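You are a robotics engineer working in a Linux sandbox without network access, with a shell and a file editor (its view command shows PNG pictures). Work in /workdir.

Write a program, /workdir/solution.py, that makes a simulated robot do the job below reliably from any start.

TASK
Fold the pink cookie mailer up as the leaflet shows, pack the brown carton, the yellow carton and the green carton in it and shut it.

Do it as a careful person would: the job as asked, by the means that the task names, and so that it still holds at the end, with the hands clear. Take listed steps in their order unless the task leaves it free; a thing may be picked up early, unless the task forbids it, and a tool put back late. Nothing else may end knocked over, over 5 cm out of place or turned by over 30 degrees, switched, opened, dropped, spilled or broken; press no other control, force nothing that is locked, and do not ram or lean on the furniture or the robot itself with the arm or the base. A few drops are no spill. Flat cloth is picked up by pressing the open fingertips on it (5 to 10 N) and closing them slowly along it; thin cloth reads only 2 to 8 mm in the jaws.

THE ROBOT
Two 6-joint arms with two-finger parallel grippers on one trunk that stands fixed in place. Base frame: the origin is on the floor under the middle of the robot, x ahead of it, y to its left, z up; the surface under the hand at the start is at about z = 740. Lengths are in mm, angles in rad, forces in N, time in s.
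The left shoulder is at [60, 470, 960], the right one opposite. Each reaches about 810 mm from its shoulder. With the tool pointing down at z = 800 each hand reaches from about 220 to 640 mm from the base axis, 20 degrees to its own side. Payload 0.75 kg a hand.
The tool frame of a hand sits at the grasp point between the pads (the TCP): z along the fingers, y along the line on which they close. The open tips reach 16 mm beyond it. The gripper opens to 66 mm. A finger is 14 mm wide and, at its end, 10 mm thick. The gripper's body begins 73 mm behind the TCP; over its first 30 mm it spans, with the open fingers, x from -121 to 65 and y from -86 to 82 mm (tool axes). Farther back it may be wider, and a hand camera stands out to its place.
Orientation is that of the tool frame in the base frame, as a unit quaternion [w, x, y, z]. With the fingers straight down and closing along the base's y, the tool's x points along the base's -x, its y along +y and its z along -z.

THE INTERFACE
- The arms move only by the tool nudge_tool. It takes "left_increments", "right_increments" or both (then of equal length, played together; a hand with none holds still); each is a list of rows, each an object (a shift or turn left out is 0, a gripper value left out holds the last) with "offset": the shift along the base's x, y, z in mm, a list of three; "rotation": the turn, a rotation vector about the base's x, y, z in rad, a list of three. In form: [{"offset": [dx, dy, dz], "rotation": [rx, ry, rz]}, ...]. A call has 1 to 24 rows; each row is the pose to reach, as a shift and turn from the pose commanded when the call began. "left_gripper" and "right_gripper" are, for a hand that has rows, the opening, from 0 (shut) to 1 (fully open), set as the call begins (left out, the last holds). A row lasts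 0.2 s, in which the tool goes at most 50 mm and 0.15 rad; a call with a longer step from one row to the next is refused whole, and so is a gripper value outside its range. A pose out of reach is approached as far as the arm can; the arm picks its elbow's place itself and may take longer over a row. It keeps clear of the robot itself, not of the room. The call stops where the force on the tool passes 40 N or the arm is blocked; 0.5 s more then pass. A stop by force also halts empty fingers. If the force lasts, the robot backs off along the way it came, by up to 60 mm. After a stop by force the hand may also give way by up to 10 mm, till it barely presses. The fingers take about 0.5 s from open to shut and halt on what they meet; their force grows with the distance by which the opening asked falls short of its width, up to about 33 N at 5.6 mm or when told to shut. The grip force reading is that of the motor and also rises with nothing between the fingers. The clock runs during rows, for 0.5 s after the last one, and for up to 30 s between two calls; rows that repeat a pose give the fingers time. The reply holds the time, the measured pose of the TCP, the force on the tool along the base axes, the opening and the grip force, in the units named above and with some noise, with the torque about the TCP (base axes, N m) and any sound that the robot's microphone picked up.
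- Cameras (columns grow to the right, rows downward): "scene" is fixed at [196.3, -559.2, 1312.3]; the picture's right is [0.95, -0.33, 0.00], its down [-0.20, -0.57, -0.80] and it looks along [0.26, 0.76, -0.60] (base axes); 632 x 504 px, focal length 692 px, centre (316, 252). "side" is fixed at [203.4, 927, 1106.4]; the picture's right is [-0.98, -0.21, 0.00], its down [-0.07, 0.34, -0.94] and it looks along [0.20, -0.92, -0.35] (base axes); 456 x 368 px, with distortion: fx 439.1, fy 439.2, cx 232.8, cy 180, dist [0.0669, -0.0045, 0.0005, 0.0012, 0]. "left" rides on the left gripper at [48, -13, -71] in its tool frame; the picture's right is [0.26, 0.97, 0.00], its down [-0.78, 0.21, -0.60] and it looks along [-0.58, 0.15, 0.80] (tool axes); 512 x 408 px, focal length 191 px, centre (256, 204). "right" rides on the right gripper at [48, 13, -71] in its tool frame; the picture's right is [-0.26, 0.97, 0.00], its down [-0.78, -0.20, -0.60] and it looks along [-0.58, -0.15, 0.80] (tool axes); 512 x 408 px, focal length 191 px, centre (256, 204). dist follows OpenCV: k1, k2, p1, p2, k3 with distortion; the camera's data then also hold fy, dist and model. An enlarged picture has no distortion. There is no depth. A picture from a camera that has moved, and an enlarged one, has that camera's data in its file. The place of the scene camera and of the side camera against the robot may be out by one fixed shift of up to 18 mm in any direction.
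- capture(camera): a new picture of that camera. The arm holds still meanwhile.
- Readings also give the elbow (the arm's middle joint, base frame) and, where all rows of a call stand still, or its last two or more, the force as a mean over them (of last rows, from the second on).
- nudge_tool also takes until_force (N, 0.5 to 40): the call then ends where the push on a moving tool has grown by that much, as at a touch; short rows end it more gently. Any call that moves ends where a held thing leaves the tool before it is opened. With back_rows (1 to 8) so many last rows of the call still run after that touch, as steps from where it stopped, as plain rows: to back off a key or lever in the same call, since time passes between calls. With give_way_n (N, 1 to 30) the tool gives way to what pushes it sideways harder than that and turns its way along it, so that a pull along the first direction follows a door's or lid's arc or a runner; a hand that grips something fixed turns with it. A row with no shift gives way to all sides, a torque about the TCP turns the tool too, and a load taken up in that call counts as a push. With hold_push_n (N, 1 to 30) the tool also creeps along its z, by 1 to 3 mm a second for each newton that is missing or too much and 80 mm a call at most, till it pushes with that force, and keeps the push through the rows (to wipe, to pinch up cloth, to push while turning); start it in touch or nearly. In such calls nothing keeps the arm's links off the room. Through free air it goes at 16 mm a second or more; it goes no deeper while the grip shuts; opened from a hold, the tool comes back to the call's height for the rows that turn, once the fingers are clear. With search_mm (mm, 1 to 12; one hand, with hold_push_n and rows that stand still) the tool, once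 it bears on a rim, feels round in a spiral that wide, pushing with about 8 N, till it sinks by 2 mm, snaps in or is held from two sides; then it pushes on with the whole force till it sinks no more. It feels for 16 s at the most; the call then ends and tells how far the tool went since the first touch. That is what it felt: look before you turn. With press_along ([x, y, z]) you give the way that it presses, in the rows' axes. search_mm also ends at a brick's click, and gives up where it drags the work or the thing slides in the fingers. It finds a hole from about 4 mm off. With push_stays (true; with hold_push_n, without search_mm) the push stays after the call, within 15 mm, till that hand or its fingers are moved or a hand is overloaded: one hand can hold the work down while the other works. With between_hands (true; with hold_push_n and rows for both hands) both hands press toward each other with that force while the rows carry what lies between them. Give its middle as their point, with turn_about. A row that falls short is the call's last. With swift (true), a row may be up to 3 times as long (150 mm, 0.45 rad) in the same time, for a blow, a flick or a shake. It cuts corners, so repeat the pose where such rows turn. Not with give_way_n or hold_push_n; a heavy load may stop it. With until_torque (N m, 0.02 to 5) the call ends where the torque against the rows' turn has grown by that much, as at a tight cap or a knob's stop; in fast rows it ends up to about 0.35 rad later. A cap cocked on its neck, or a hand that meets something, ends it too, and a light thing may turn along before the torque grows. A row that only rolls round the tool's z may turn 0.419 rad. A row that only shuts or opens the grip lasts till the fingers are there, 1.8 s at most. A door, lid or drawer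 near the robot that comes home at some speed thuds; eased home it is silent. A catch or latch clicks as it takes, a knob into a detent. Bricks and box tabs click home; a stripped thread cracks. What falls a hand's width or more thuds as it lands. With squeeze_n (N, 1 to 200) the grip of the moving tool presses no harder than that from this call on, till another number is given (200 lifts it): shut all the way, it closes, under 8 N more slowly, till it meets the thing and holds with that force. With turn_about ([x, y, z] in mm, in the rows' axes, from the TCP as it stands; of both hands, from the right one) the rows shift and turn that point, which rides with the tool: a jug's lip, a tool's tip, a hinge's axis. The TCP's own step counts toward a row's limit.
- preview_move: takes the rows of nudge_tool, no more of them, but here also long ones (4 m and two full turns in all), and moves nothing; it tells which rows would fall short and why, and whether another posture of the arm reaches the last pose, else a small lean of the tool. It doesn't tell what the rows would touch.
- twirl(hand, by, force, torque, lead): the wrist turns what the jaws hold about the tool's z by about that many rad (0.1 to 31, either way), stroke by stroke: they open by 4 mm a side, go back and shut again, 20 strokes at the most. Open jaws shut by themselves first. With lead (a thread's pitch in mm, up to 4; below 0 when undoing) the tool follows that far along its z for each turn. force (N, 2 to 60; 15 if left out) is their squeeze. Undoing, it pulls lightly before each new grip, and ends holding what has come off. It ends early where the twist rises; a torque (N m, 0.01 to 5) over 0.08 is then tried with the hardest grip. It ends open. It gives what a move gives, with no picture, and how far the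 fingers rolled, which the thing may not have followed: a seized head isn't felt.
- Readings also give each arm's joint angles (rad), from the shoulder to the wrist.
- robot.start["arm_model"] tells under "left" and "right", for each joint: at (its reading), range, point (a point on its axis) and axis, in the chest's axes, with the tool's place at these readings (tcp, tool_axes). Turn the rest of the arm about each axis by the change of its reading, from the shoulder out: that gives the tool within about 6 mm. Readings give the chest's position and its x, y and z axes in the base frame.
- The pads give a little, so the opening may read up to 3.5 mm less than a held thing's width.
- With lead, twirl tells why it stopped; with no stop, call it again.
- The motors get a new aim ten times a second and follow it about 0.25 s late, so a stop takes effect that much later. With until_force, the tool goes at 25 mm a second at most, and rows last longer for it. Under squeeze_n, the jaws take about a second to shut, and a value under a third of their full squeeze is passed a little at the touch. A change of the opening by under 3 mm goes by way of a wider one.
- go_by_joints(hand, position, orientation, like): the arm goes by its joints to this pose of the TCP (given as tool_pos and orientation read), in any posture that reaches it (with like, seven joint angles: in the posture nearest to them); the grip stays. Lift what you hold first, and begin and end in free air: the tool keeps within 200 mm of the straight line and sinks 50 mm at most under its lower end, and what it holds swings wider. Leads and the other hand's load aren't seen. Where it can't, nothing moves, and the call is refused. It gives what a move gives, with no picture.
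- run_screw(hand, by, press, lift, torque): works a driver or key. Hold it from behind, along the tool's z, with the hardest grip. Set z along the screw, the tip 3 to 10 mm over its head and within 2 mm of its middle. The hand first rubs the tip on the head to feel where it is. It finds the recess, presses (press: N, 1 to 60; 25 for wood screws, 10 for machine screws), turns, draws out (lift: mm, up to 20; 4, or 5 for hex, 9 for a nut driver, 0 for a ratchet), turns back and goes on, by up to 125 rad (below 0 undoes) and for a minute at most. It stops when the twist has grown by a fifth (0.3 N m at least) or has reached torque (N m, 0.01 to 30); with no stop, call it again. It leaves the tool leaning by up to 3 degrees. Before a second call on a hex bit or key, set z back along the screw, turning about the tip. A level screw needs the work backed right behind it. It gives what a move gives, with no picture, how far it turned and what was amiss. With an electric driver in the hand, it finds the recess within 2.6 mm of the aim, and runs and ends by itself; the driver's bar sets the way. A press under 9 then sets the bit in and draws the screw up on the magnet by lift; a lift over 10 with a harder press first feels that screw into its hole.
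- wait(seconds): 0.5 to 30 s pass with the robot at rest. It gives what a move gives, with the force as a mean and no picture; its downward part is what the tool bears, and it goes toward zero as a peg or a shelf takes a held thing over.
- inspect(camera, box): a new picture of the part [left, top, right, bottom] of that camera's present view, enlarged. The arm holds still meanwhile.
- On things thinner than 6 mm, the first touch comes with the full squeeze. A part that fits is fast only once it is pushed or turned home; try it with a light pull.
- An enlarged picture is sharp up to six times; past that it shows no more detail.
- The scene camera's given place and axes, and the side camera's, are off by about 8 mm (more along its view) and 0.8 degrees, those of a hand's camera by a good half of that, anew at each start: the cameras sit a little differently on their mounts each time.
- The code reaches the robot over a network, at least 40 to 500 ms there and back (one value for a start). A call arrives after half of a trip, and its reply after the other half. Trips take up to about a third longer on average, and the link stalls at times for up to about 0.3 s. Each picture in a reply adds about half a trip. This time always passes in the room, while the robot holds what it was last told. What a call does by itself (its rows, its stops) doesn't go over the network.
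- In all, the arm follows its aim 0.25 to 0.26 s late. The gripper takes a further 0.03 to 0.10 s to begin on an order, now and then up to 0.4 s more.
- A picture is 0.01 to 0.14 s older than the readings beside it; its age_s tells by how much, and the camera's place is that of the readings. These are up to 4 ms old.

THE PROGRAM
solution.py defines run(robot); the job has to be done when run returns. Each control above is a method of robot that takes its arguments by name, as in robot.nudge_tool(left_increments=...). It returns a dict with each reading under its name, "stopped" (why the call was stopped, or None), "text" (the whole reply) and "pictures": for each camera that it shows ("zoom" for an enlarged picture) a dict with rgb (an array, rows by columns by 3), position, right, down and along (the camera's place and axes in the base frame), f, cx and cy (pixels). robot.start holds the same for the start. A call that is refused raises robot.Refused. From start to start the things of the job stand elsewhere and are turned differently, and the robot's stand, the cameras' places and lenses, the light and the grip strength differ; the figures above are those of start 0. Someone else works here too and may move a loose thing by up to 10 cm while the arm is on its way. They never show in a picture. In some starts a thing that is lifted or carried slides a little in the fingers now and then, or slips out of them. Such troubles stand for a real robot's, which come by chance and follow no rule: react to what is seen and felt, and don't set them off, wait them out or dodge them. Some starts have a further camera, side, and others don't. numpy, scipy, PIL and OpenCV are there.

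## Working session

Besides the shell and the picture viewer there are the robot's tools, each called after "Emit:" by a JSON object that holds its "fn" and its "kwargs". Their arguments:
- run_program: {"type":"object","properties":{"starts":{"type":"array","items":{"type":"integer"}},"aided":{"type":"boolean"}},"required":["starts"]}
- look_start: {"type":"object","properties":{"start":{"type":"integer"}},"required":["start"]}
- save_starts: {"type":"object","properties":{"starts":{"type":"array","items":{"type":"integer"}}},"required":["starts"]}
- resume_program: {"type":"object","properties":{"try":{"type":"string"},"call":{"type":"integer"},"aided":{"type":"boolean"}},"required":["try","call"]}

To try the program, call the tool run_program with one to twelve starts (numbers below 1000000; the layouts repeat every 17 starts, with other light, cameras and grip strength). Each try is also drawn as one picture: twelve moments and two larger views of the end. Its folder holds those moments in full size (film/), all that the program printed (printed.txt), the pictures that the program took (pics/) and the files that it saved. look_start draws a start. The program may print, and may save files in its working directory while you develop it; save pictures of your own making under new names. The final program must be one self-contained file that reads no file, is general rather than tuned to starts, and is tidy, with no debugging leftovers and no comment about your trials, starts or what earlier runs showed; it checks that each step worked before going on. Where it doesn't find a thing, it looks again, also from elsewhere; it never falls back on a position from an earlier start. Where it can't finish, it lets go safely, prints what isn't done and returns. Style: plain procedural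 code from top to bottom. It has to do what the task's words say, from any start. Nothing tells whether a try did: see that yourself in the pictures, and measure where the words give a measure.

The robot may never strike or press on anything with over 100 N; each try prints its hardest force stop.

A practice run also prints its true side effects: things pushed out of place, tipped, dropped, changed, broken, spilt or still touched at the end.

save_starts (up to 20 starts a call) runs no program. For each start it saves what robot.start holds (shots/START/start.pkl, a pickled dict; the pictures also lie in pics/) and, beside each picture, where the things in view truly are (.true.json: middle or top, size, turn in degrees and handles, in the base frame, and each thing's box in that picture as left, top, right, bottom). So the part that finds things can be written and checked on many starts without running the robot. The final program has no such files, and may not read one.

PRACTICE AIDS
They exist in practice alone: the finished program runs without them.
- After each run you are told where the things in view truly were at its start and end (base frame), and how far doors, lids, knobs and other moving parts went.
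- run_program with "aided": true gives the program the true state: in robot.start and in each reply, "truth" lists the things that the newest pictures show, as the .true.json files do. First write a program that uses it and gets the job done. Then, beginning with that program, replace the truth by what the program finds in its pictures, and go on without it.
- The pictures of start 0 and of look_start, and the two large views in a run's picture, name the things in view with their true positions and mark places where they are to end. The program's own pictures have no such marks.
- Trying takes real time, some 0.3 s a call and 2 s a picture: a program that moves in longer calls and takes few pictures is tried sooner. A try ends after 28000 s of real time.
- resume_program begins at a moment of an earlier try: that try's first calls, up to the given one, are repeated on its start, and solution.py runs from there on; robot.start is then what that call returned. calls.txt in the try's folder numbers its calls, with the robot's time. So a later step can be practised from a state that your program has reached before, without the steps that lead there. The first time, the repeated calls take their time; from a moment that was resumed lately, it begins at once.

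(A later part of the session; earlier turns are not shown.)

```bash
cd /workdir && cat f/p1_arms.py
```

```text
"""Folds the pink cookie mailer, packs the three cartons in it and shuts it.

The program looks at the mailer, takes the next step that it still needs, and looks again.

Lengths are in mm, forces in N, angles in degrees and joint angles in rad. The mailer's frame
stands on the table under the middle of its floor: u toward the lid, v to the left, z up.
A waypoint is (place of the TCP, tool axes, force to exert), all in the base frame.
"""
import collections
import itertools
import math
import re
from types import SimpleNamespace

import cv2
import numpy as np
from scipy.optimize import least_squares
from scipy.spatial.transform import Rotation

HANDS = ("left", "right")
SIDE = {"left": 1, "right": -1}
OTHER = {"left": "right", "right": "left"}
TABLE = 740.0
OPEN = 66.0
UP = np.array([0.0, 0.0, 1.0])
ZERO = np.zeros(3)
TIP = np.array([0.0, 0.0, 14.0])
FINGERS_DOWN = np.diag([-1.0, 1.0, -1.0])

job = SimpleNamespace()
arms = {hand: SimpleNamespace() for hand in HANDS}


class Trouble(Exception):
    """A step can't go on as planned."""


def need(ok, why):
    if not ok:
        raise Trouble(why)


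# ---------------------------------------------------------------- geometry

def vec(*values):
    return np.array(values, float)


def norm(v):
    return float(np.linalg.norm(v))


def sin(angle):
    return math.sin(math.radians(angle))


def cos(angle):
    return math.cos(math.radians(angle))


def wrap(angle, period=360):
    return (angle + period / 2) % period - period / 2


def rotation(v):
    x, y, z = v
    angle = math.sqrt(x * x + y * y + z * z) + 1e-12
    k = np.array([[0, -z, y], [z, 0, -x], [-y, x, 0]]) / angle
    return np.eye(3) + math.sin(angle) * k + (1 - math.cos(angle)) * k @ k


def rotvec(axes):
    return Rotation.from_matrix(axes).as_rotvec()


def rx(angle):
    return rotation([math.radians(angle), 0, 0])


def ry(angle):
    return rotation([0, math.radians(angle), 0])


def rz(angle):
    return rotation([0, 0, math.radians(angle)])


def tool_axes(hand, back, out, roll):
    """Fingers down, rolled, then the wrist leant out to its own side and back from the robot."""
    return ry(back) @ rx(-SIDE[hand] * out) @ rz(SIDE[hand] * roll) @ FINGERS_DOWN


def tip_corner(axes, toward):
    """The corner of the shut fingertips that leads in a direction, in tool axes."""
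    x, y, _ = toward @ axes
    return vec(7 * np.sign(x) * (abs(x) > 0.03), 9.7 * np.sign(y) * (abs(y) > 0.03), 14)


# ---------------------------------------------------------------- the arms

JOINTS = [0, 1, 3, 4, 5, 6]
FRICTION = vec(3.2, 8.3, 7.3, 3.5, 4.3, 3) * 1e-3    # rad by which a joint trails its command
SAG = vec(0, 3.1, 2.6, 14, 9, 0) * 1e-3              # rad per N m of the arm's own weight
GIVE = vec(8, 3.5, 3.5, 8, 6.5, 15) * 1e-6           # rad per N mm of outer load
MASSES = vec(0.8, 0.35, 0.4, 0.12, 0.55)


def chain(hand, q):
    """The TCP, the tool axes, and each joint's axis and point, at these joint angles."""
    at, axes, points, tcp, tool = arms[hand].model
    turn, shift = np.eye(3), job.chest
    joint_axes, joint_points = [], []
    for angle, axis, point in zip(q - at, axes, points):
        joint_axes.append(turn @ axis)
        joint_points.append(turn @ point + shift)
        step = rotation(axis * angle)
        shift = shift + turn @ (point - step @ point)
        turn = turn @ step
    return turn @ tcp + shift, turn @ tool, np.array(joint_axes), np.array(joint_points)


def jacobian(hand, q):
    place, axes, joint_axes, points = chain(hand, q)
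    return place, axes, np.vstack([np.cross(joint_axes, place - points).T, joint_axes.T])


def slack(hand, q):
    """How far a command has to lead the joints: against weight, and either way against friction."""
    place, axes, joint_axes, points = chain(hand, q)
    centres = np.vstack([(points[1:4] + points[2:5]) / 2, points[5], place + axes @ vec(-12, 0, -115)])
    torque = np.zeros(6)
    for j in range(1, 6):
        lever = centres[j - 1:] - points[j]
        moment = joint_axes[j, 0] * lever[:, 1] - joint_axes[j, 1] * lever[:, 0]
        torque[j] = moment @ MASSES[j - 1:] * 9.81e-3
    return SAG * torque, FRICTION + vec(0, 1.6e-3 * abs(torque[1]), 0, 0, 0, 0)


def true_pose(hand, q, fix=None):
    """Where the tool truly is. fix: offsets of the joints, the camera's mount and the shoulder."""
    fix = arms[hand].fix if fix is None else fix
    place, axes = chain(hand, q + fix[:6])[:2]
    return place + fix[12:], axes


def joints_for(hand, place, axes, q):
    """The joint readings, near q, at which the tool truly has this pose."""
    fix = arms[hand].fix
    q = q + fix[:6]
    for _ in range(40):
        now, now_axes, jac = jacobian(hand, q)
        error = np.r_[place - fix[12:] - now, 200 * rotvec(axes @ now_axes.T)]
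        if norm(error) < 0.02:
            break
        jac[3:] *= 200
        step = np.linalg.solve(jac.T @ jac + 10 * np.eye(6), jac.T @ error)
        q = q + step * min(1, 0.4 / np.abs(step).max())
        q[2] = max(q[2], 0.12)
    return q - fix[:6]


def posture(hand, place, axes):
    """Joint readings for a pose, elbow bent and wrist not flipped; None if it is out of reach."""
    arm = arms[hand]
    x, y, _ = place - job.chest - arm.model[2][0]
    heading = -SIDE[hand] * math.atan2(y, x)
    upright = vec(heading, 0.3, 1.5, 0, 1.35, heading)
    for seed in (arm.q, None):
        seed = joints_for(hand, place, FINGERS_DOWN, upright) if seed is None else seed
        q = joints_for(hand, place, axes, seed)
        if q[4] < 0:
            flipped = q * vec(1, 1, 1, 1, -1, 1) + vec(0, 0, 0, math.pi, 0, math.pi)
            q = joints_for(hand, place, axes, flipped)
        q = wrap(q, 2 * math.pi)
        inside = (q > arm.limits[:, 0] + 0.05).all() and (q < arm.limits[:, 1] - 0.03).all()
        if inside and q[2] > 0.25 and q[4] > 0 and norm(true_pose(hand, q)[0] - place) < 0.2:
            return q
    return None


def read_joints(hand):
    return np.array(job.reading[hand + "_joint angles"])[JOINTS]


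def read_pose(hand):
    w, x, y, z = job.reading[hand + "_orientation"]
    return np.array(job.reading[hand + "_tool_pos"], float), Rotation.from_quat([x, y, z, w]).as_matrix()


def measured(hand):
    return true_pose(hand, read_joints(hand))


def width(hand):
    return job.reading[hand + "_grip_width"]


def call(control, **arguments):
    try:
        reply = getattr(job.robot, control)(**arguments)
    except job.robot.Refused as refusal:
        raise Trouble(f"{control} was refused: {refusal}")
    if "left_tool_pos" in reply:
        job.reading = reply
    return reply


def take_up_from_here():
    """Goes on from the poses that the hands stand in; what they are commanded to is no longer known well."""
    for hand, arm in arms.items():
        arm.q, arm.aim = read_joints(hand), (*measured(hand), ZERO)
        arm.lead, arm.bend, arm.lost = np.zeros(6), np.zeros(6), True


def regain(hand):
    """A move by the joints to where the hand is makes its command known again."""
    arm = arms[hand]
    q = arm.q + slack(hand, arm.q)[0]
    place, axes = chain(hand, q)[:2]
    x, y, z, w = Rotation.from_matrix(axes).as_quat()
    try:
        call("go_by_joints", hand=hand, position=place.tolist(), orientation=[w, x, y, z],
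             like=np.insert(q, 2, 0).tolist())
        arm.sent, arm.offset, arm.lost = (place, axes), UP.copy(), False
    except Trouble as trouble:
        print(trouble)


def set_up(robot):
    job.robot, job.reading = robot, robot.start
    job.chest = np.array(robot.start["chest position"], float)
    job.cameras = dict(robot.start["pictures"])
    for hand, arm in arms.items():
        model = robot.start["arm_model"][hand]
        axes = np.array(model["axis"])[JOINTS]
        left, _, right = np.linalg.svd(np.array(model["tool_axes"]).T)
        arm.model = (np.array(model["at"])[JOINTS], axes / np.linalg.norm(axes, axis=1)[:, None],
                     np.array(model["point"])[JOINTS], np.array(model["tcp"]), left @ right)
        arm.limits = np.array(model["range"])[JOINTS]
        place, tool = read_pose(hand)
        camera = job.cameras[hand]
        arm.mount = (tool.T @ (camera["position"] - place), camera_axes(camera) @ tool)
        arm.sent, arm.fix, arm.offset, arm.opening = (place, tool), np.zeros(15), UP.copy(), OPEN
    take_up_from_here()
    for arm in arms.values():
        arm.lost = False


# ---------------------------------------------------------------- moving

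def line(start, end, step=30, count=None, turn=0.12):
    """Waypoints from one to another, the first left out."""
    (p0, a0, f0), (p1, a1, f1) = start, end
    spin = rotvec(a1 @ a0.T)
    length = norm(p1 - p0) + 0.7 * norm(f1 - f0)
    count = count or max(1, math.ceil(length / step), math.ceil(norm(spin) / turn))
    return [(p0 + (p1 - p0) * k, rotation(spin * k) @ a0, f0 + (f1 - f0) * k)
            for k in np.arange(1, count + 1) / count]


def through(hand, waypoints, step):
    path, last = [], arms[hand].aim
    for waypoint in waypoints if isinstance(waypoints, list) else [waypoints]:
        path += line(last, waypoint, step)
        last = waypoint
    return path


def commands(hand, path):
    """Poses to command so that the soft arm follows a path, and whether it ends with a slow move."""
    arm, poses = arms[hand], []
    bent, travel = arm.q + arm.bend, np.zeros(6)
    for place, axes, force in path:
        arm.q = joints_for(hand, place + arm.offset, axes, arm.q)
        arm.bend = GIVE * (jacobian(hand, arm.q)[2].T @ np.r_[force, np.cross(axes @ TIP, force)])
        step = arm.q + arm.bend - bent
        bent = bent + step
        arm.lead = np.clip(arm.lead + step / 0.0015, -1, 1)
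        sag, friction = slack(hand, arm.q)
        command = np.clip(bent + sag + friction * arm.lead, *(arm.limits + (0.015, -0.015)).T)
        poses.append((*chain(hand, command)[:2], ZERO))
        travel = np.where(travel * step >= 0, travel + step, step)
        if norm(place - arm.aim[0]) > 0.5:
            arm.heading = (place - arm.aim[0]) / norm(place - arm.aim[0])
        arm.aim = place, axes, force
    return poses, np.abs(step).max() < 0.02 and (np.abs(travel[:3]) > 0.002).any()


def send(rows, grips, options):
    """Plays rows of commanded poses in calls of the length allowed; returns why it stopped, if it did."""
    for first in range(0, max(map(len, rows.values())), 24):
        arguments = dict(options)
        for hand, poses in rows.items():
            place, axes = arms[hand].sent
            arguments[hand + "_increments"] = [
                {"offset": (p - place).tolist(), "rotation": rotvec(a @ axes.T).tolist()}
                for p, a, _ in poses[first:first + 24]]
            if hand in grips:
                arguments[hand + "_gripper"] = grips[hand] / OPEN
        reply = call("nudge_tool", **arguments)
        if reply["stopped"]:
            for hand, arm in arms.items():
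                arm.sent = read_pose(hand)
            return reply["stopped"]
        short = re.search(r"\w+ hand out of reach.*?row (\d+)", reply["text"])
        for hand, poses in rows.items():
            arms[hand].sent = poses[first:first + (int(short[1]) if short else 24)][-1][:2]
        if short:
            return short[0]
    return None


def play(paths, grips=None, free=False, again=True, **options):
    """Moves the hands along their paths together. free: they touch nothing, so what is missed is learnt."""
    grips = grips or {}
    count = max(map(len, paths.values()))
    paths = {hand: path + [path[-1]] * (count - len(path)) for hand, path in paths.items()}
    plans = {hand: commands(hand, path) for hand, path in paths.items()}
    rows = {hand: [(*arms[hand].sent, ZERO)] for hand in paths}
    for i in range(count):
        parts = max(len(line(rows[hand][-1], plans[hand][0][i], 48, turn=0.145)) for hand in paths)
        for hand in paths:
            rows[hand] += line(rows[hand][-1], plans[hand][0][i], count=parts)
    for hand, opening in grips.items():
        arms[hand].opening = opening
    stopped = send({hand: poses[1:] for hand, poses in rows.items()}, grips, options)
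    if stopped:
        rest = {hand: paths.get(hand, [arms[hand].aim]) for hand in HANDS}
        take_up_from_here()
        need(again and "left the tool" in stopped and not job.carrying, stopped)
        misses = [sum(norm(paths[hand][i][0] - measured(hand)[0]) for hand in paths) for i in range(count)]
        done = int(np.argmin(misses))
        rest = {hand: path[min(done, len(path) - 1):] + path[-1:] for hand, path in rest.items()}
        return play(rest, grips, False, False, **options)
    for hand, (_, slow) in plans.items():
        arm = arms[hand]
        if free and slow and not arm.aim[2].any():
            miss = np.clip(arm.aim[0] - measured(hand)[0], -4, 4)
            arm.offset = np.clip(arm.offset + 0.5 * miss, -12, 12)
    return job.reading


def move(hand, waypoints, step=30, grip=None, **options):
    return play({hand: through(hand, waypoints, step)}, {} if grip is None else {hand: grip}, **options)


def move_both(waypoints, step, **options):
    return play({hand: through(hand, waypoints[hand], step) for hand in HANDS}, **options)


def set_grip(hand, opening, **options):
    return play({hand: [arms[hand].aim]}, {hand: opening}, **options)


def swing(goals, grips=None):
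    """Takes hands through free air to their goals, all joints turning evenly."""
    paths = {}
    for hand, goal in goals.items():
        if arms[hand].lost:
            regain(hand)
        start, end = arms[hand].q, posture(hand, *goal[:2])
        need(end is not None, f"the {hand} hand can't reach {np.round(goal[0])}")
        probe = [(*true_pose(hand, start + (end - start) * k), ZERO) for k in np.linspace(0, 1, 7)]
        pace = max(max(norm(b[0] - a[0]) / 44, norm(rotvec(b[1] @ a[1].T)) / 0.13)
                   for a, b in zip(probe, probe[1:]))
        count = max(1, math.ceil(6 * pace), math.ceil(np.abs(end - start).max() / 0.16))
        paths[hand] = [(*true_pose(hand, start + (end - start) * k), ZERO)
                       for k in np.arange(1, count + 1) / count]
    play(paths, grips, free=True)


def settle(hand):
    """Comes up to the aim again from the same side, with the command corrected, till the tool is on it."""
    arm = arms[hand]
    place, axes, _ = arm.aim
    for _ in range(2):
        miss = place - measured(hand)[0]
        if norm(miss) < 1.6:
            break
        arm.offset = np.clip(arm.offset + 0.8 * miss, -14, 14)
        play({hand: [(place - back * arm.heading, axes, ZERO) for back in (8, 8, 4, 1.5, 0)]})


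def dwell(seconds):
    """A crease that is held bent for a while springs back less."""
    call("wait", seconds=seconds)


def shifted(waypoint, u=0, v=0, z=0, back=0):
    """A waypoint without force, shifted along the mailer's axes and back along the fingers."""
    place, axes, _ = waypoint
    return place + job.axes @ vec(u, v, z) - back * axes[:, 2], axes, ZERO


def pressing(waypoint, force):
    return waypoint[0], waypoint[1], -force * UP
```

```bash
cd /workdir && cat f/p5_fold.py
```

```text
# ---------------------------------------------------------------- holding and shifting the mailer

HOME = vec(375, 20, 0)
SCOOPING_PLACE = vec(319, 135, 25)
REARING_WAY = (vec(300, 90, 9), vec(292, 28, -14))
WAY_HOME = vec(340, 25, -7)
CLOSING_PLACE = vec(385, 0, -8)


def distance_from(pose):
    """About how far the floor's corners lie from where a pose (x, y, yaw) would have them."""
    return norm(frame()[:2] - pose[:2]) + 2 * abs(wrap(job.yaw - pose[2]))


def holds_card(hand):
    return 1.2 < width(hand) < 4.5


def press_down(hand, u, v, axes, force):
    """Holds flat card down with the shut fingertips."""
    touch = spot((u, v, CARD + 0.6), axes, tip_corner(axes, -UP))
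    swing({hand: shifted(touch, z=45)}, {hand: 0})
    confirm(hand)
    move(hand, shifted(touch, z=8), 7, free=True)
    move(hand, [touch, pressing(touch, force)], 3)


def lift_off(hand, height=80):
    touch = shifted(arms[hand].aim)
    move(hand, [touch, shifted(touch, z=10)], 4)
    move(hand, shifted(touch, v=SIDE[hand] * height / 2, z=height), free=True)


def move_held(hand, waypoints, step, share=0.8):
    """One hand follows waypoints while the other holds the card down and takes up a share of its push."""
    path = through(hand, waypoints, step)
    place, axes, press = arms[OTHER[hand]].aim
    play({hand: path, OTHER[hand]: [(place, axes, press * UP - share * push * vec(1, 1, 0)) for _, _, push in path]})


def seat(hand):
    """Sets the floor on the table by the pinched front wall and notes where the wall is held."""
    move(hand, pressing(arms[hand].aim, 6))
    job.grasp = where(hand)[1:] - (0, CARD / 2)


def carry(hand, goal, grasp):
    """Shifts the mailer to a pose; grasp() gives the waypoint of the hand that holds it."""
    start, waypoints = frame(), []
    for k in (0.25, 0.5, 0.75, 1):
        set_frame(*(start + k * (goal - start)))
        waypoints.append(grasp())
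    move(hand, waypoints, 12)


def unpinch(hand, way=60):
    move(hand, shifted(arms[hand].aim), grip=50)
    move(hand, shifted(arms[hand].aim, back=way), free=True)
    move(hand, shifted(arms[hand].aim, v=SIDE[hand] * (130 - way), z=50), free=True)


def pinch_front(hand, v=55, lean=20, height=28):
    """Takes hold of the upright front wall and brings the mailer home by it; returns the grasp."""
    axes = tool_axes(hand, 0, lean, 90)

    def astride():
        return spot((-53, SIDE[hand] * v, height), axes)

    def grasp():
        return spot((-51.4, job.grasp[0], job.grasp[1] + CARD / 2), axes)

    swing({hand: shifted(astride(), back=60)}, {hand: 50})
    confirm(hand)
    move(hand, astride(), 12, free=True)
    settle(hand)
    move(hand, pressing(astride(), 2), grip=0)
    need(holds_card(hand), "the front wall isn't in the fingers")
    seat(hand)
    carry(hand, HOME, grasp)
    look([OTHER[hand]])
    job.grasp[0] = where(hand)[1]
    return grasp


def slide_blank():
    """Both hands press on the flat blank and slide it to where its front edge can be scooped up."""
    start, press = frame(), 13
    shift = SCOOPING_PLACE - start
    shift[2] = wrap(shift[2])
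    shift *= min(1, 65 / max(abs(shift[2]), 1))

    def on_way(point, k):
        x, y, yaw = start + k * shift
        return vec(x, y, TABLE) + rz(yaw) @ point

    def awkwardness(hand, point, axes):
        cost = -0.1 * abs(point[1])
        for k in (0, 0.5, 1):
            place = on_way(point, k) - axes @ tip_corner(axes, -UP)
            q, bulk = posture(hand, place, axes), hand_points(hand, 0) @ axes.T + place
            cost += 500 if q is None else 300 * max(0, q[1] - 1.05)
            cost += 3 * max(0, 280 - place[0]) + 0.3 * max(0, place[0] - 450)
            cost += 8 * max(0, 12 - gap_to_blocks(bulk, STAND).min()) + 8 * max(0, bulk[:, 0].max() - 570)
        return cost

    points, axes = {}, {}
    for hand in HANDS:
        s = SIDE[hand] * np.sign(cos(start[2] + shift[2] / 2))
        choice = [(vec(u, s * v, CARD + 0.6), tool_axes(hand, *leaning))
                  for leaning in ((0, 18, 0), (15, 18, 0), (0, 22, 90))
                  for u, v in ((25, 180), (25, 125), (78, 112), (160, 105), (80, 60), (150, 60))]
        points[hand], axes[hand] = min(choice, key=lambda way: awkwardness(hand, *way))

    def both(*stages):
        """Each stage: share of the way, height, press, and pull along the way."""
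        waypoints = {hand: [] for hand in HANDS}
        for hand, point in points.items():
            way = on_way(point, 1) - on_way(point, 0)
            for k, height, down, pull in stages:
                place = on_way(point, k) + height * UP - axes[hand] @ tip_corner(axes[hand], -UP)
                waypoints[hand].append((place, axes[hand], pull * way / max(norm(way), 10) - down * UP))
        return waypoints

    swing({hand: path[0] for hand, path in both((0, 70, 0, 0)).items()}, {hand: 0 for hand in HANDS})
    confirm("left")
    move_both(both((0, 8, 0, 0)), 12, free=True)
    move_both(both((0, 0, 0, 0), (0, 0, press, 0)), 3)
    move_both(both(*[(k, 0, press, 0.4 * press) for k in np.linspace(0, 1, 6)]), 9)
    move_both(both((1, 0, press, 0), (1, 0, 0, 0), (1, 10, 0, 0)), 5)
    set_frame(*(start + shift))
    move_both(both((1, 90, 0, 0)), 30, free=True)


# ---------------------------------------------------------------- front wall and back wall

def scoop_front():
    """One pad of the open right hand catches the front wall's edge and lifts it by friction."""
    hand, start = "right", job.angles["front"]
    axes = rz(8) @ tool_axes(hand, -4, 33, -90)
    corner = vec(tip_corner(axes, -UP)[0], -OPEN / 2 * np.sign(axes[0, 1]), 14)
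    edge, under = -51.4 - 57.4 * cos(start), np.clip(57.4 * sin(start), 0, 14)
    height = max(57.4 * sin(start) - under, 0)

    def pad(u, z, push=0, lift=0):
        return spot((u, np.interp(u, (-90, -55), (-46, -58)), z), axes, corner, vec(push, 0, lift))

    swing({hand: pad(-120, 70)}, {hand: OPEN})
    move(hand, pad(edge - 7, height + 7), 7, free=True)
    move(hand, pad(edge - 6, height + 3), 2, free=True)
    settle(hand)
    if start < 4:
        move(hand, [pad(edge - 6, 1), pad(edge - 6, 1, 0, -5)], 2)
        move_held(hand, [pad(edge, 1, 3, -6), pad(edge + 1, 1, 8, -8), pad(edge + 1, 1, 8, -20)], 4)
    else:
        move_held(hand, [pad(edge - 3, height + 2), pad(edge + 1, height + 2, 7, -2)], 4)
    under = max(under - 2, 0)
    move_held(hand, [pad(-51.4 - 56.4 * cos(a), 57.4 * sin(a) - under, np.interp(a, (0, 30, 65), (8, 6.5, 4)),
                         np.interp(a, (0, 20, 65), (1, 2, -2))) for a in np.linspace(start, 65, 14)], 6)
    move_held(hand, [pad(-66, 46 - under / 2, 4, -3), pad(-55, 38, 5, -2), pad(-42, 35, 6, -3)], 6)
    move_held(hand, [pad(-60, 38), pad(-100, 38), pad(-108, 40), pad(-108, 100)], 12)
    expect({"front": 57})


def rearing(angle, pitch, push=0, turn=0):
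    """The right hand on the front wall, with the floor reared up about the back crease."""
    floor, wall = ry(angle), ry(pitch)
    target = vec(51.4, 0, CARD / 2) + floor @ vec(-102.8, 0, 0) + wall @ vec(0, *job.grasp)
    return spot(target, wall @ tool_axes("right", 0, 22, -90), force=floor @ vec(push, 0, turn))


def reared(angle, push, turn=0):
    return rearing(angle, np.interp(angle, (0, 90, 150), (19, 15, 45)), push, turn)


def front_is_started():
    return job.angles["front"] > 33


def raise_front_and_back():
    """Raises the front wall, then creases the back wall by rearing the floor up over it."""
    hand, other = "right", "left"
    flat = job.angles["back"] < 20
    if flat:
        press_down(other, 20, -13, tool_axes(other, 20, 35, 90), 16)
    else:
        press_down(other, 0, 125, tool_axes(other, 0, 12, -160), 16)
    look([hand])
    for _ in range(3):
        if front_is_started() or flat and distance_from(SCOOPING_PLACE) > 40:
            break
        scoop_front()
        look([hand])
    if not front_is_started():
        return lift_off(other)

    job.grasp = vec(-62, 27)
    goal = rearing(0, 0)
    swing({hand: shifted(goal, u=-25, z=60)}, {hand: OPEN})
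    move(hand, shifted(goal, u=-25, z=-5), 12, free=True)
    move_held(hand, [shifted(goal, u=-10, z=-5), shifted(goal, u=10), shifted(goal, u=28)], 8)
    move(hand, pressing(goal, 2), 9, grip=0)
    need(holds_card(hand), "the front wall isn't in the fingers")
    lift_off(other)
    swing({other: parked(other)})
    seat(hand)

    for pose in REARING_WAY:
        carry(hand, pose, lambda: rearing(0, np.interp(job.origin[1], (90, 140), (19, 0))))
    expect({"front": 109})
    look([other])
    job.grasp[0] = where(hand)[1] if abs(where(hand)[1] - job.grasp[0]) > 3 else job.grasp[0]
    need(holds_card(hand), "the front wall has slipped from the fingers")

    upright = [reared(a, np.interp(a, (0, 70, 90), (2, 4, 17)), min(3.5, a / 12)) for a in range(6, 91, 6)]
    if flat:
        press_down(other, 96, 72, tool_axes(other, 14, 25, 0), 18)
        move_held(hand, upright, 8, share=0)
        lift_off(other, 20)
        move(other, spot((130, 220, 120), tool_axes(other, 0, 15, 0)), free=True)
    else:
        move(hand, upright, 8)
    move(hand, [reared(a, np.interp(a, (90, 110, 150), (17, 12, 5)), 4.5) for a in np.linspace(96, 145, 10)], 8)
    dwell(5)
    move(hand, [reared(a, np.interp(a, (70, 90, 110, 150), (0, 6, 8, 5))) for a in np.linspace(145, 50, 14)], 12)
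    carry(hand, WAY_HOME, lambda: rearing(45, 10))
    move(hand, [rearing(a, a / 5) for a in (35, 20, 10, 0)], 12)
    carry(hand, HOME, lambda: rearing(0, 0))
    unpinch(hand)
    expect({"front": 37, "back": 72})


def crease_front():
    """Bends the front wall far over, so that it springs back to upright."""
    hand, other, top = "right", "left", 158
    if job.angles["front"] > 62 and distance_from(HOME) > 30:
        pinch_front(hand)
        unpinch(hand)
    press_down(other, 0, 125, tool_axes(other, 0, 12, -160), 18)

    def pad(angle, radius, push):
        target = (-51.4 - radius * cos(angle) - 8 * sin(angle) ** 2, -30, 1.3 + radius * sin(angle) - 2 * cos(angle))
        axes = tool_axes(hand, np.interp(angle, (70, top), (0, -8)), 10, -165)
        return spot(target, axes, force=max(push, 0) * vec(sin(angle), 0, cos(angle)))

    def at_edge(angle):
        target = (-59.4 - 57.4 * cos(angle), -30, max(57.4 * sin(angle) - 19, 7))
        return spot(target, tool_axes(hand, 0, 10, -165))

    start = min(job.angles["front"], 50)
    swing({hand: shifted(at_edge(start), u=-10, z=70)}, {hand: 0})
    move(hand, shifted(at_edge(start), u=-10), 12, free=True)
    move_held(hand, [at_edge(a) for a in np.linspace(start, 58, 5)]
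              + [pad(a, np.interp(a, (40, 70, 110, top), (45, 36, 42, 46)), (a - 60) / 13)
                 for a in np.linspace(51, top, 14)], 8)
    dwell(10)
    move_held(hand, [pad(a, 48, (a - 85) / 9.3) for a in np.linspace(top, 70, 6)], 12)
    move(hand, shifted(arms[hand].aim, z=60), free=True)
    lift_off(other, 70)
    expect({"front": 88})


# ---------------------------------------------------------------- ears and side walls

def fold_ear(hand, wall):
    """The shut fingers sweep an ear far in, so that it springs back to square."""
    s, k = SIDE[hand], 1 if wall == "back" else -1
    sweep = []
    for angle in np.linspace(-35, 145, 13):
        if wall == "back":
            tilt = job.angles["back"] + np.interp(angle, (0, 40, 90, 145), (0, 6, 0, -12))
            height = np.interp(angle, (0, 50), (30, 17))
            axes = tool_axes(hand, np.interp(angle, (0, 60), (10, -5)), 50, -70)
        else:
            tilt, height, axes = 88, 20, tool_axes(hand, 0, 20, -165)
        up, inward, outward = vec(k * cos(tilt), 0, sin(tilt)), vec(-k * sin(tilt), 0, cos(tilt)), vec(0, s, 0)
        along = outward * cos(angle) + inward * sin(angle)
        onward = inward * cos(angle) - outward * sin(angle)
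        target = vec(k * 51.4, s * 90, 1.3) + up * height + along * np.interp(angle, (25, 60), (35, 31)) - 11 * onward
        sweep.append(spot(target, axes, force=onward * np.clip(angle / 50, 0, 3)))
    swing({hand: shifted(sweep[0], v=s * 60, z=70)}, {hand: 0})
    move(hand, [shifted(sweep[0], v=s * 25, z=20), sweep[0]], 15, free=True)
    move(hand, sweep, 9)
    dwell(4)
    back = [shifted(waypoint) for waypoint in sweep[-2:5:-2]]
    move(hand, back + [shifted(sweep[6], v=s * 45, z=25), shifted(sweep[6], v=s * 70, z=70)], 14)
    expect({f"{hand} {wall} ear": 84})


def ear_is_in(hand, wall):
    return job.angles[f"{hand} {wall} ear"] > 60


def fold_ears(hand):
    pinch_front(OTHER[hand])
    for wall in ("back", "front"):
        if not ear_is_in(hand, wall):
            fold_ear(hand, wall)
    unpinch(OTHER[hand])


def at_side(hand, v, z, lean=0, back=-12, u=0, press=0):
    """The fingers beside or astride a side wall, v from the middle."""
    axes = tool_axes(hand, back, lean, 2 * lean - 180)
    return spot((u, SIDE[hand] * v, z), axes, force=-press * UP)


def rolling(hand, v, z, lean=0):
    pitch = -12 * (1 - lean / 45)
    return at_side(hand, v, z, lean, pitch, 2 + pitch * 0.7 * min(z, 60) / 60)


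def raising(hand, angle, radius, lean):
    return rolling(hand, 93 + radius * cos(angle), 1 + radius * sin(angle), lean)


def tipped(waypoint, angle, v):
    """A waypoint turned about a line on the table that runs along u."""
    turn, pivot = job.axes @ rx(angle) @ job.axes.T, to_base((0, v, 0))
    return pivot + turn @ (waypoint[0] - pivot), turn @ waypoint[1], ZERO


def on_upright_lid(hand, back, lid, force=ZERO):
    """The fingers on both faces of the lid, reaching in over its wing."""
    crease, axes = lid_frame(back, lid)
    return spot(crease + axes @ vec(0, *job.grasp), axes @ tool_axes(hand, 0, 78, -90), force=force)


def pinch_lid(hand):
    """Takes hold of the foot of the lid; returns the grasp."""
    back, lid = job.angles["back"], job.angles["lid"]
    job.grasp = vec(SIDE[hand] * 62, 24)
    grasp = on_upright_lid(hand, back, lid)
    swing({hand: shifted(grasp, z=45, back=110)}, {hand: 50})
    move(hand, shifted(grasp, back=85), free=True)
    confirm(hand)
    move(hand, grasp, 12, free=True)
    settle(hand)
    move(hand, pressing(grasp, 2), grip=0)
    need(holds_card(hand), "the lid isn't in the fingers")
    move(hand, pressing(grasp, 5))
    crease, axes = lid_frame(back, lid)
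    job.grasp = ((where(hand) - crease) @ axes)[1:]
    look([OTHER[hand]])
    job.grasp[0] = where(hand)[1]
    return on_upright_lid(hand, job.angles["back"], job.angles["lid"])


def right_back_wall(hand):
    """Pushes the back wall forward till its ears stand on the floor, and from there a little back."""
    back, lid = job.angles["back"], job.angles["lid"]
    stop = on_upright_lid(hand, 92, -6, vec(-4, 0, -8))
    move(hand, [on_upright_lid(hand, back, lid, -8 * UP), stop, (shifted(stop, u=-3)[0], *stop[1:])], 3)
    set_frame(*to_base((where(hand)[0] - to_mailer(stop[0] + stop[1] @ TIP)[0], 0, 0))[:2], job.yaw)
    move(hand, on_upright_lid(hand, 88.5, -4, vec(-1.5, 0, -10)), 2)
    expect({"back": 88, "lid": -4})


def tip_over(hand, grasp, pivot, tip):
    """Gets a finger under the side panel while the other hand tips the mailer."""
    s, other = SIDE[hand], OTHER[hand]
    tipping = [tipped(grasp, s * angle, -s * pivot) for angle in np.linspace(0, tip, 9)]
    swing({hand: rolling(hand, 265, 90, 45)}, {hand: 0})
    move(other, tipping[::4], 10)
    move(hand, [rolling(hand, 240, 48, 45), rolling(hand, 192, 30, 45)], 15, free=True)
    play({hand: line(arms[hand].aim, raising(hand, 22, 90, 45), count=8), other: tipping[-2::-1]})


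def roll_side(hand):
    """Raises the side panel and rolls it over, ending astride it."""
    move(hand, [raising(hand, *way) for way in ((40, 88, 45), (55, 88, 45), (70, 88, 30), (85, 88, 12), (95, 86, 0))], 8)
    move(hand, line(rolling(hand, 86, 87), rolling(hand, 112, 87), count=3), 50, grip=52)
    move(hand, [rolling(hand, v, z) for v, z in ((95, 86), (82, 76), (74, 60), (74, 18))], 8)


def roll_side_again(hand):
    """Takes a side panel that has sprung back between the open fingers, and brings it upright."""
    def astride(angle, gap=0):
        lean = np.interp(angle, (50, 90), (50, 12))
        axes = tool_axes(hand, 0.2 * lean - 12, lean, np.interp(lean, (12, 50), (-175, -145)))
        v, z = 93.2 + 46 * cos(angle) + (1.4 + gap) * sin(angle), 1.4 + 46 * sin(angle) - (1.4 + gap) * cos(angle)
        return spot((-28 * axes[0, 1] * SIDE[hand] * np.sign(-axes[1, 1]), SIDE[hand] * v, z), axes, vec(0, SIDE[hand] * np.sign(axes[1, 1]) * OPEN / 2, 14))

    start = min(job.angles[hand + " outer"], 60)
    swing({hand: shifted(astride(start, 8), back=70)}, {hand: OPEN})
    move(hand, astride(start, 8), 12, free=True)
    move(hand, [astride(angle) for angle in np.linspace(start, 90, 6)], 6)
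    move(hand, line(arms[hand].aim, rolling(hand, 72, 50), count=5), 50, grip=52)
    move(hand, [rolling(hand, 74, 40), rolling(hand, 74, 18)], 6)


def click_side(hand):
    """Squeezes the inner wall against the outer one and strokes its tab down into the slot; tells if it holds."""
    expect({f"{hand} outer": 90, f"{hand} top": 92, f"{hand} inner": 87,
            f"{hand} front ear": 90, f"{hand} back ear": 90})
    for _ in range(3):
        for opening, v, z in ((36, 80, 20), (22, 85, 23), (0, 89, 26)):
            move(hand, at_side(hand, v, z), 3, grip=opening, squeeze_n=200)
        move(hand, at_side(hand, 89, 26, press=15), 3)
        for squeeze, z in ((15, 24), (11, 21), (7, 17)):
            set_grip(hand, 0, squeeze_n=squeeze)
            move(hand, at_side(hand, 89, z, press=15), 2)
        move(hand, at_side(hand, 86, 16), grip=34, squeeze_n=200)
        move(hand, at_side(hand, 88, 16), grip=0, squeeze_n=3)
        holds = 5 < width(hand) < 12.5
        if holds:
            break
    move(hand, at_side(hand, 88, 24), grip=40, squeeze_n=200)
    move(hand, at_side(hand, 89, 100, u=-10), free=True)
    return holds


def press_side(hand):
    """Presses on the wall's top, which drives the tab all the way home."""
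    top = at_side(hand, 88, 62, u=-3)
    move(hand, shifted(top, z=18), grip=0, free=True)
    move(hand, [shifted(top, z=4), top, pressing(top, 12)], 4)
    move(hand, pressing(top, 22), 4)
    move(hand, [shifted(top, z=1), shifted(top, z=40)], 10)
    move(hand, shifted(top, v=SIDE[hand] * 90, z=80), free=True)


def side_is_shut(hand):
    return job.angles[hand + " outer"] > 80 and job.angles[hand + " top"] + job.angles[hand + " inner"] > 160


def shut_side(hand):
    """Rolls a side wall in; till the first one is in, the back wall has to be held upright for it."""
    other = OTHER[hand]
    first = not side_is_shut(other)
    sprung = job.angles[hand + " outer"] > 35 and job.angles[hand + " top"] + job.angles[hand + " inner"] > 55
    if first and distance_from(HOME) > 30:
        pinch_front(other)
        unpinch(other)
    grasp = pinch_lid(other) if first else pinch_front(other, 40, 27, 35)()
    if not sprung:
        tip_over(hand, grasp, *((213, 10) if first else (93, 15)))
    if first:
        right_back_wall(other)
    if sprung:
        roll_side_again(hand)
    else:
        roll_side(hand)
    if click_side(hand):
        press_side(hand)
    unpinch(other, 90 if first else 60)
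```

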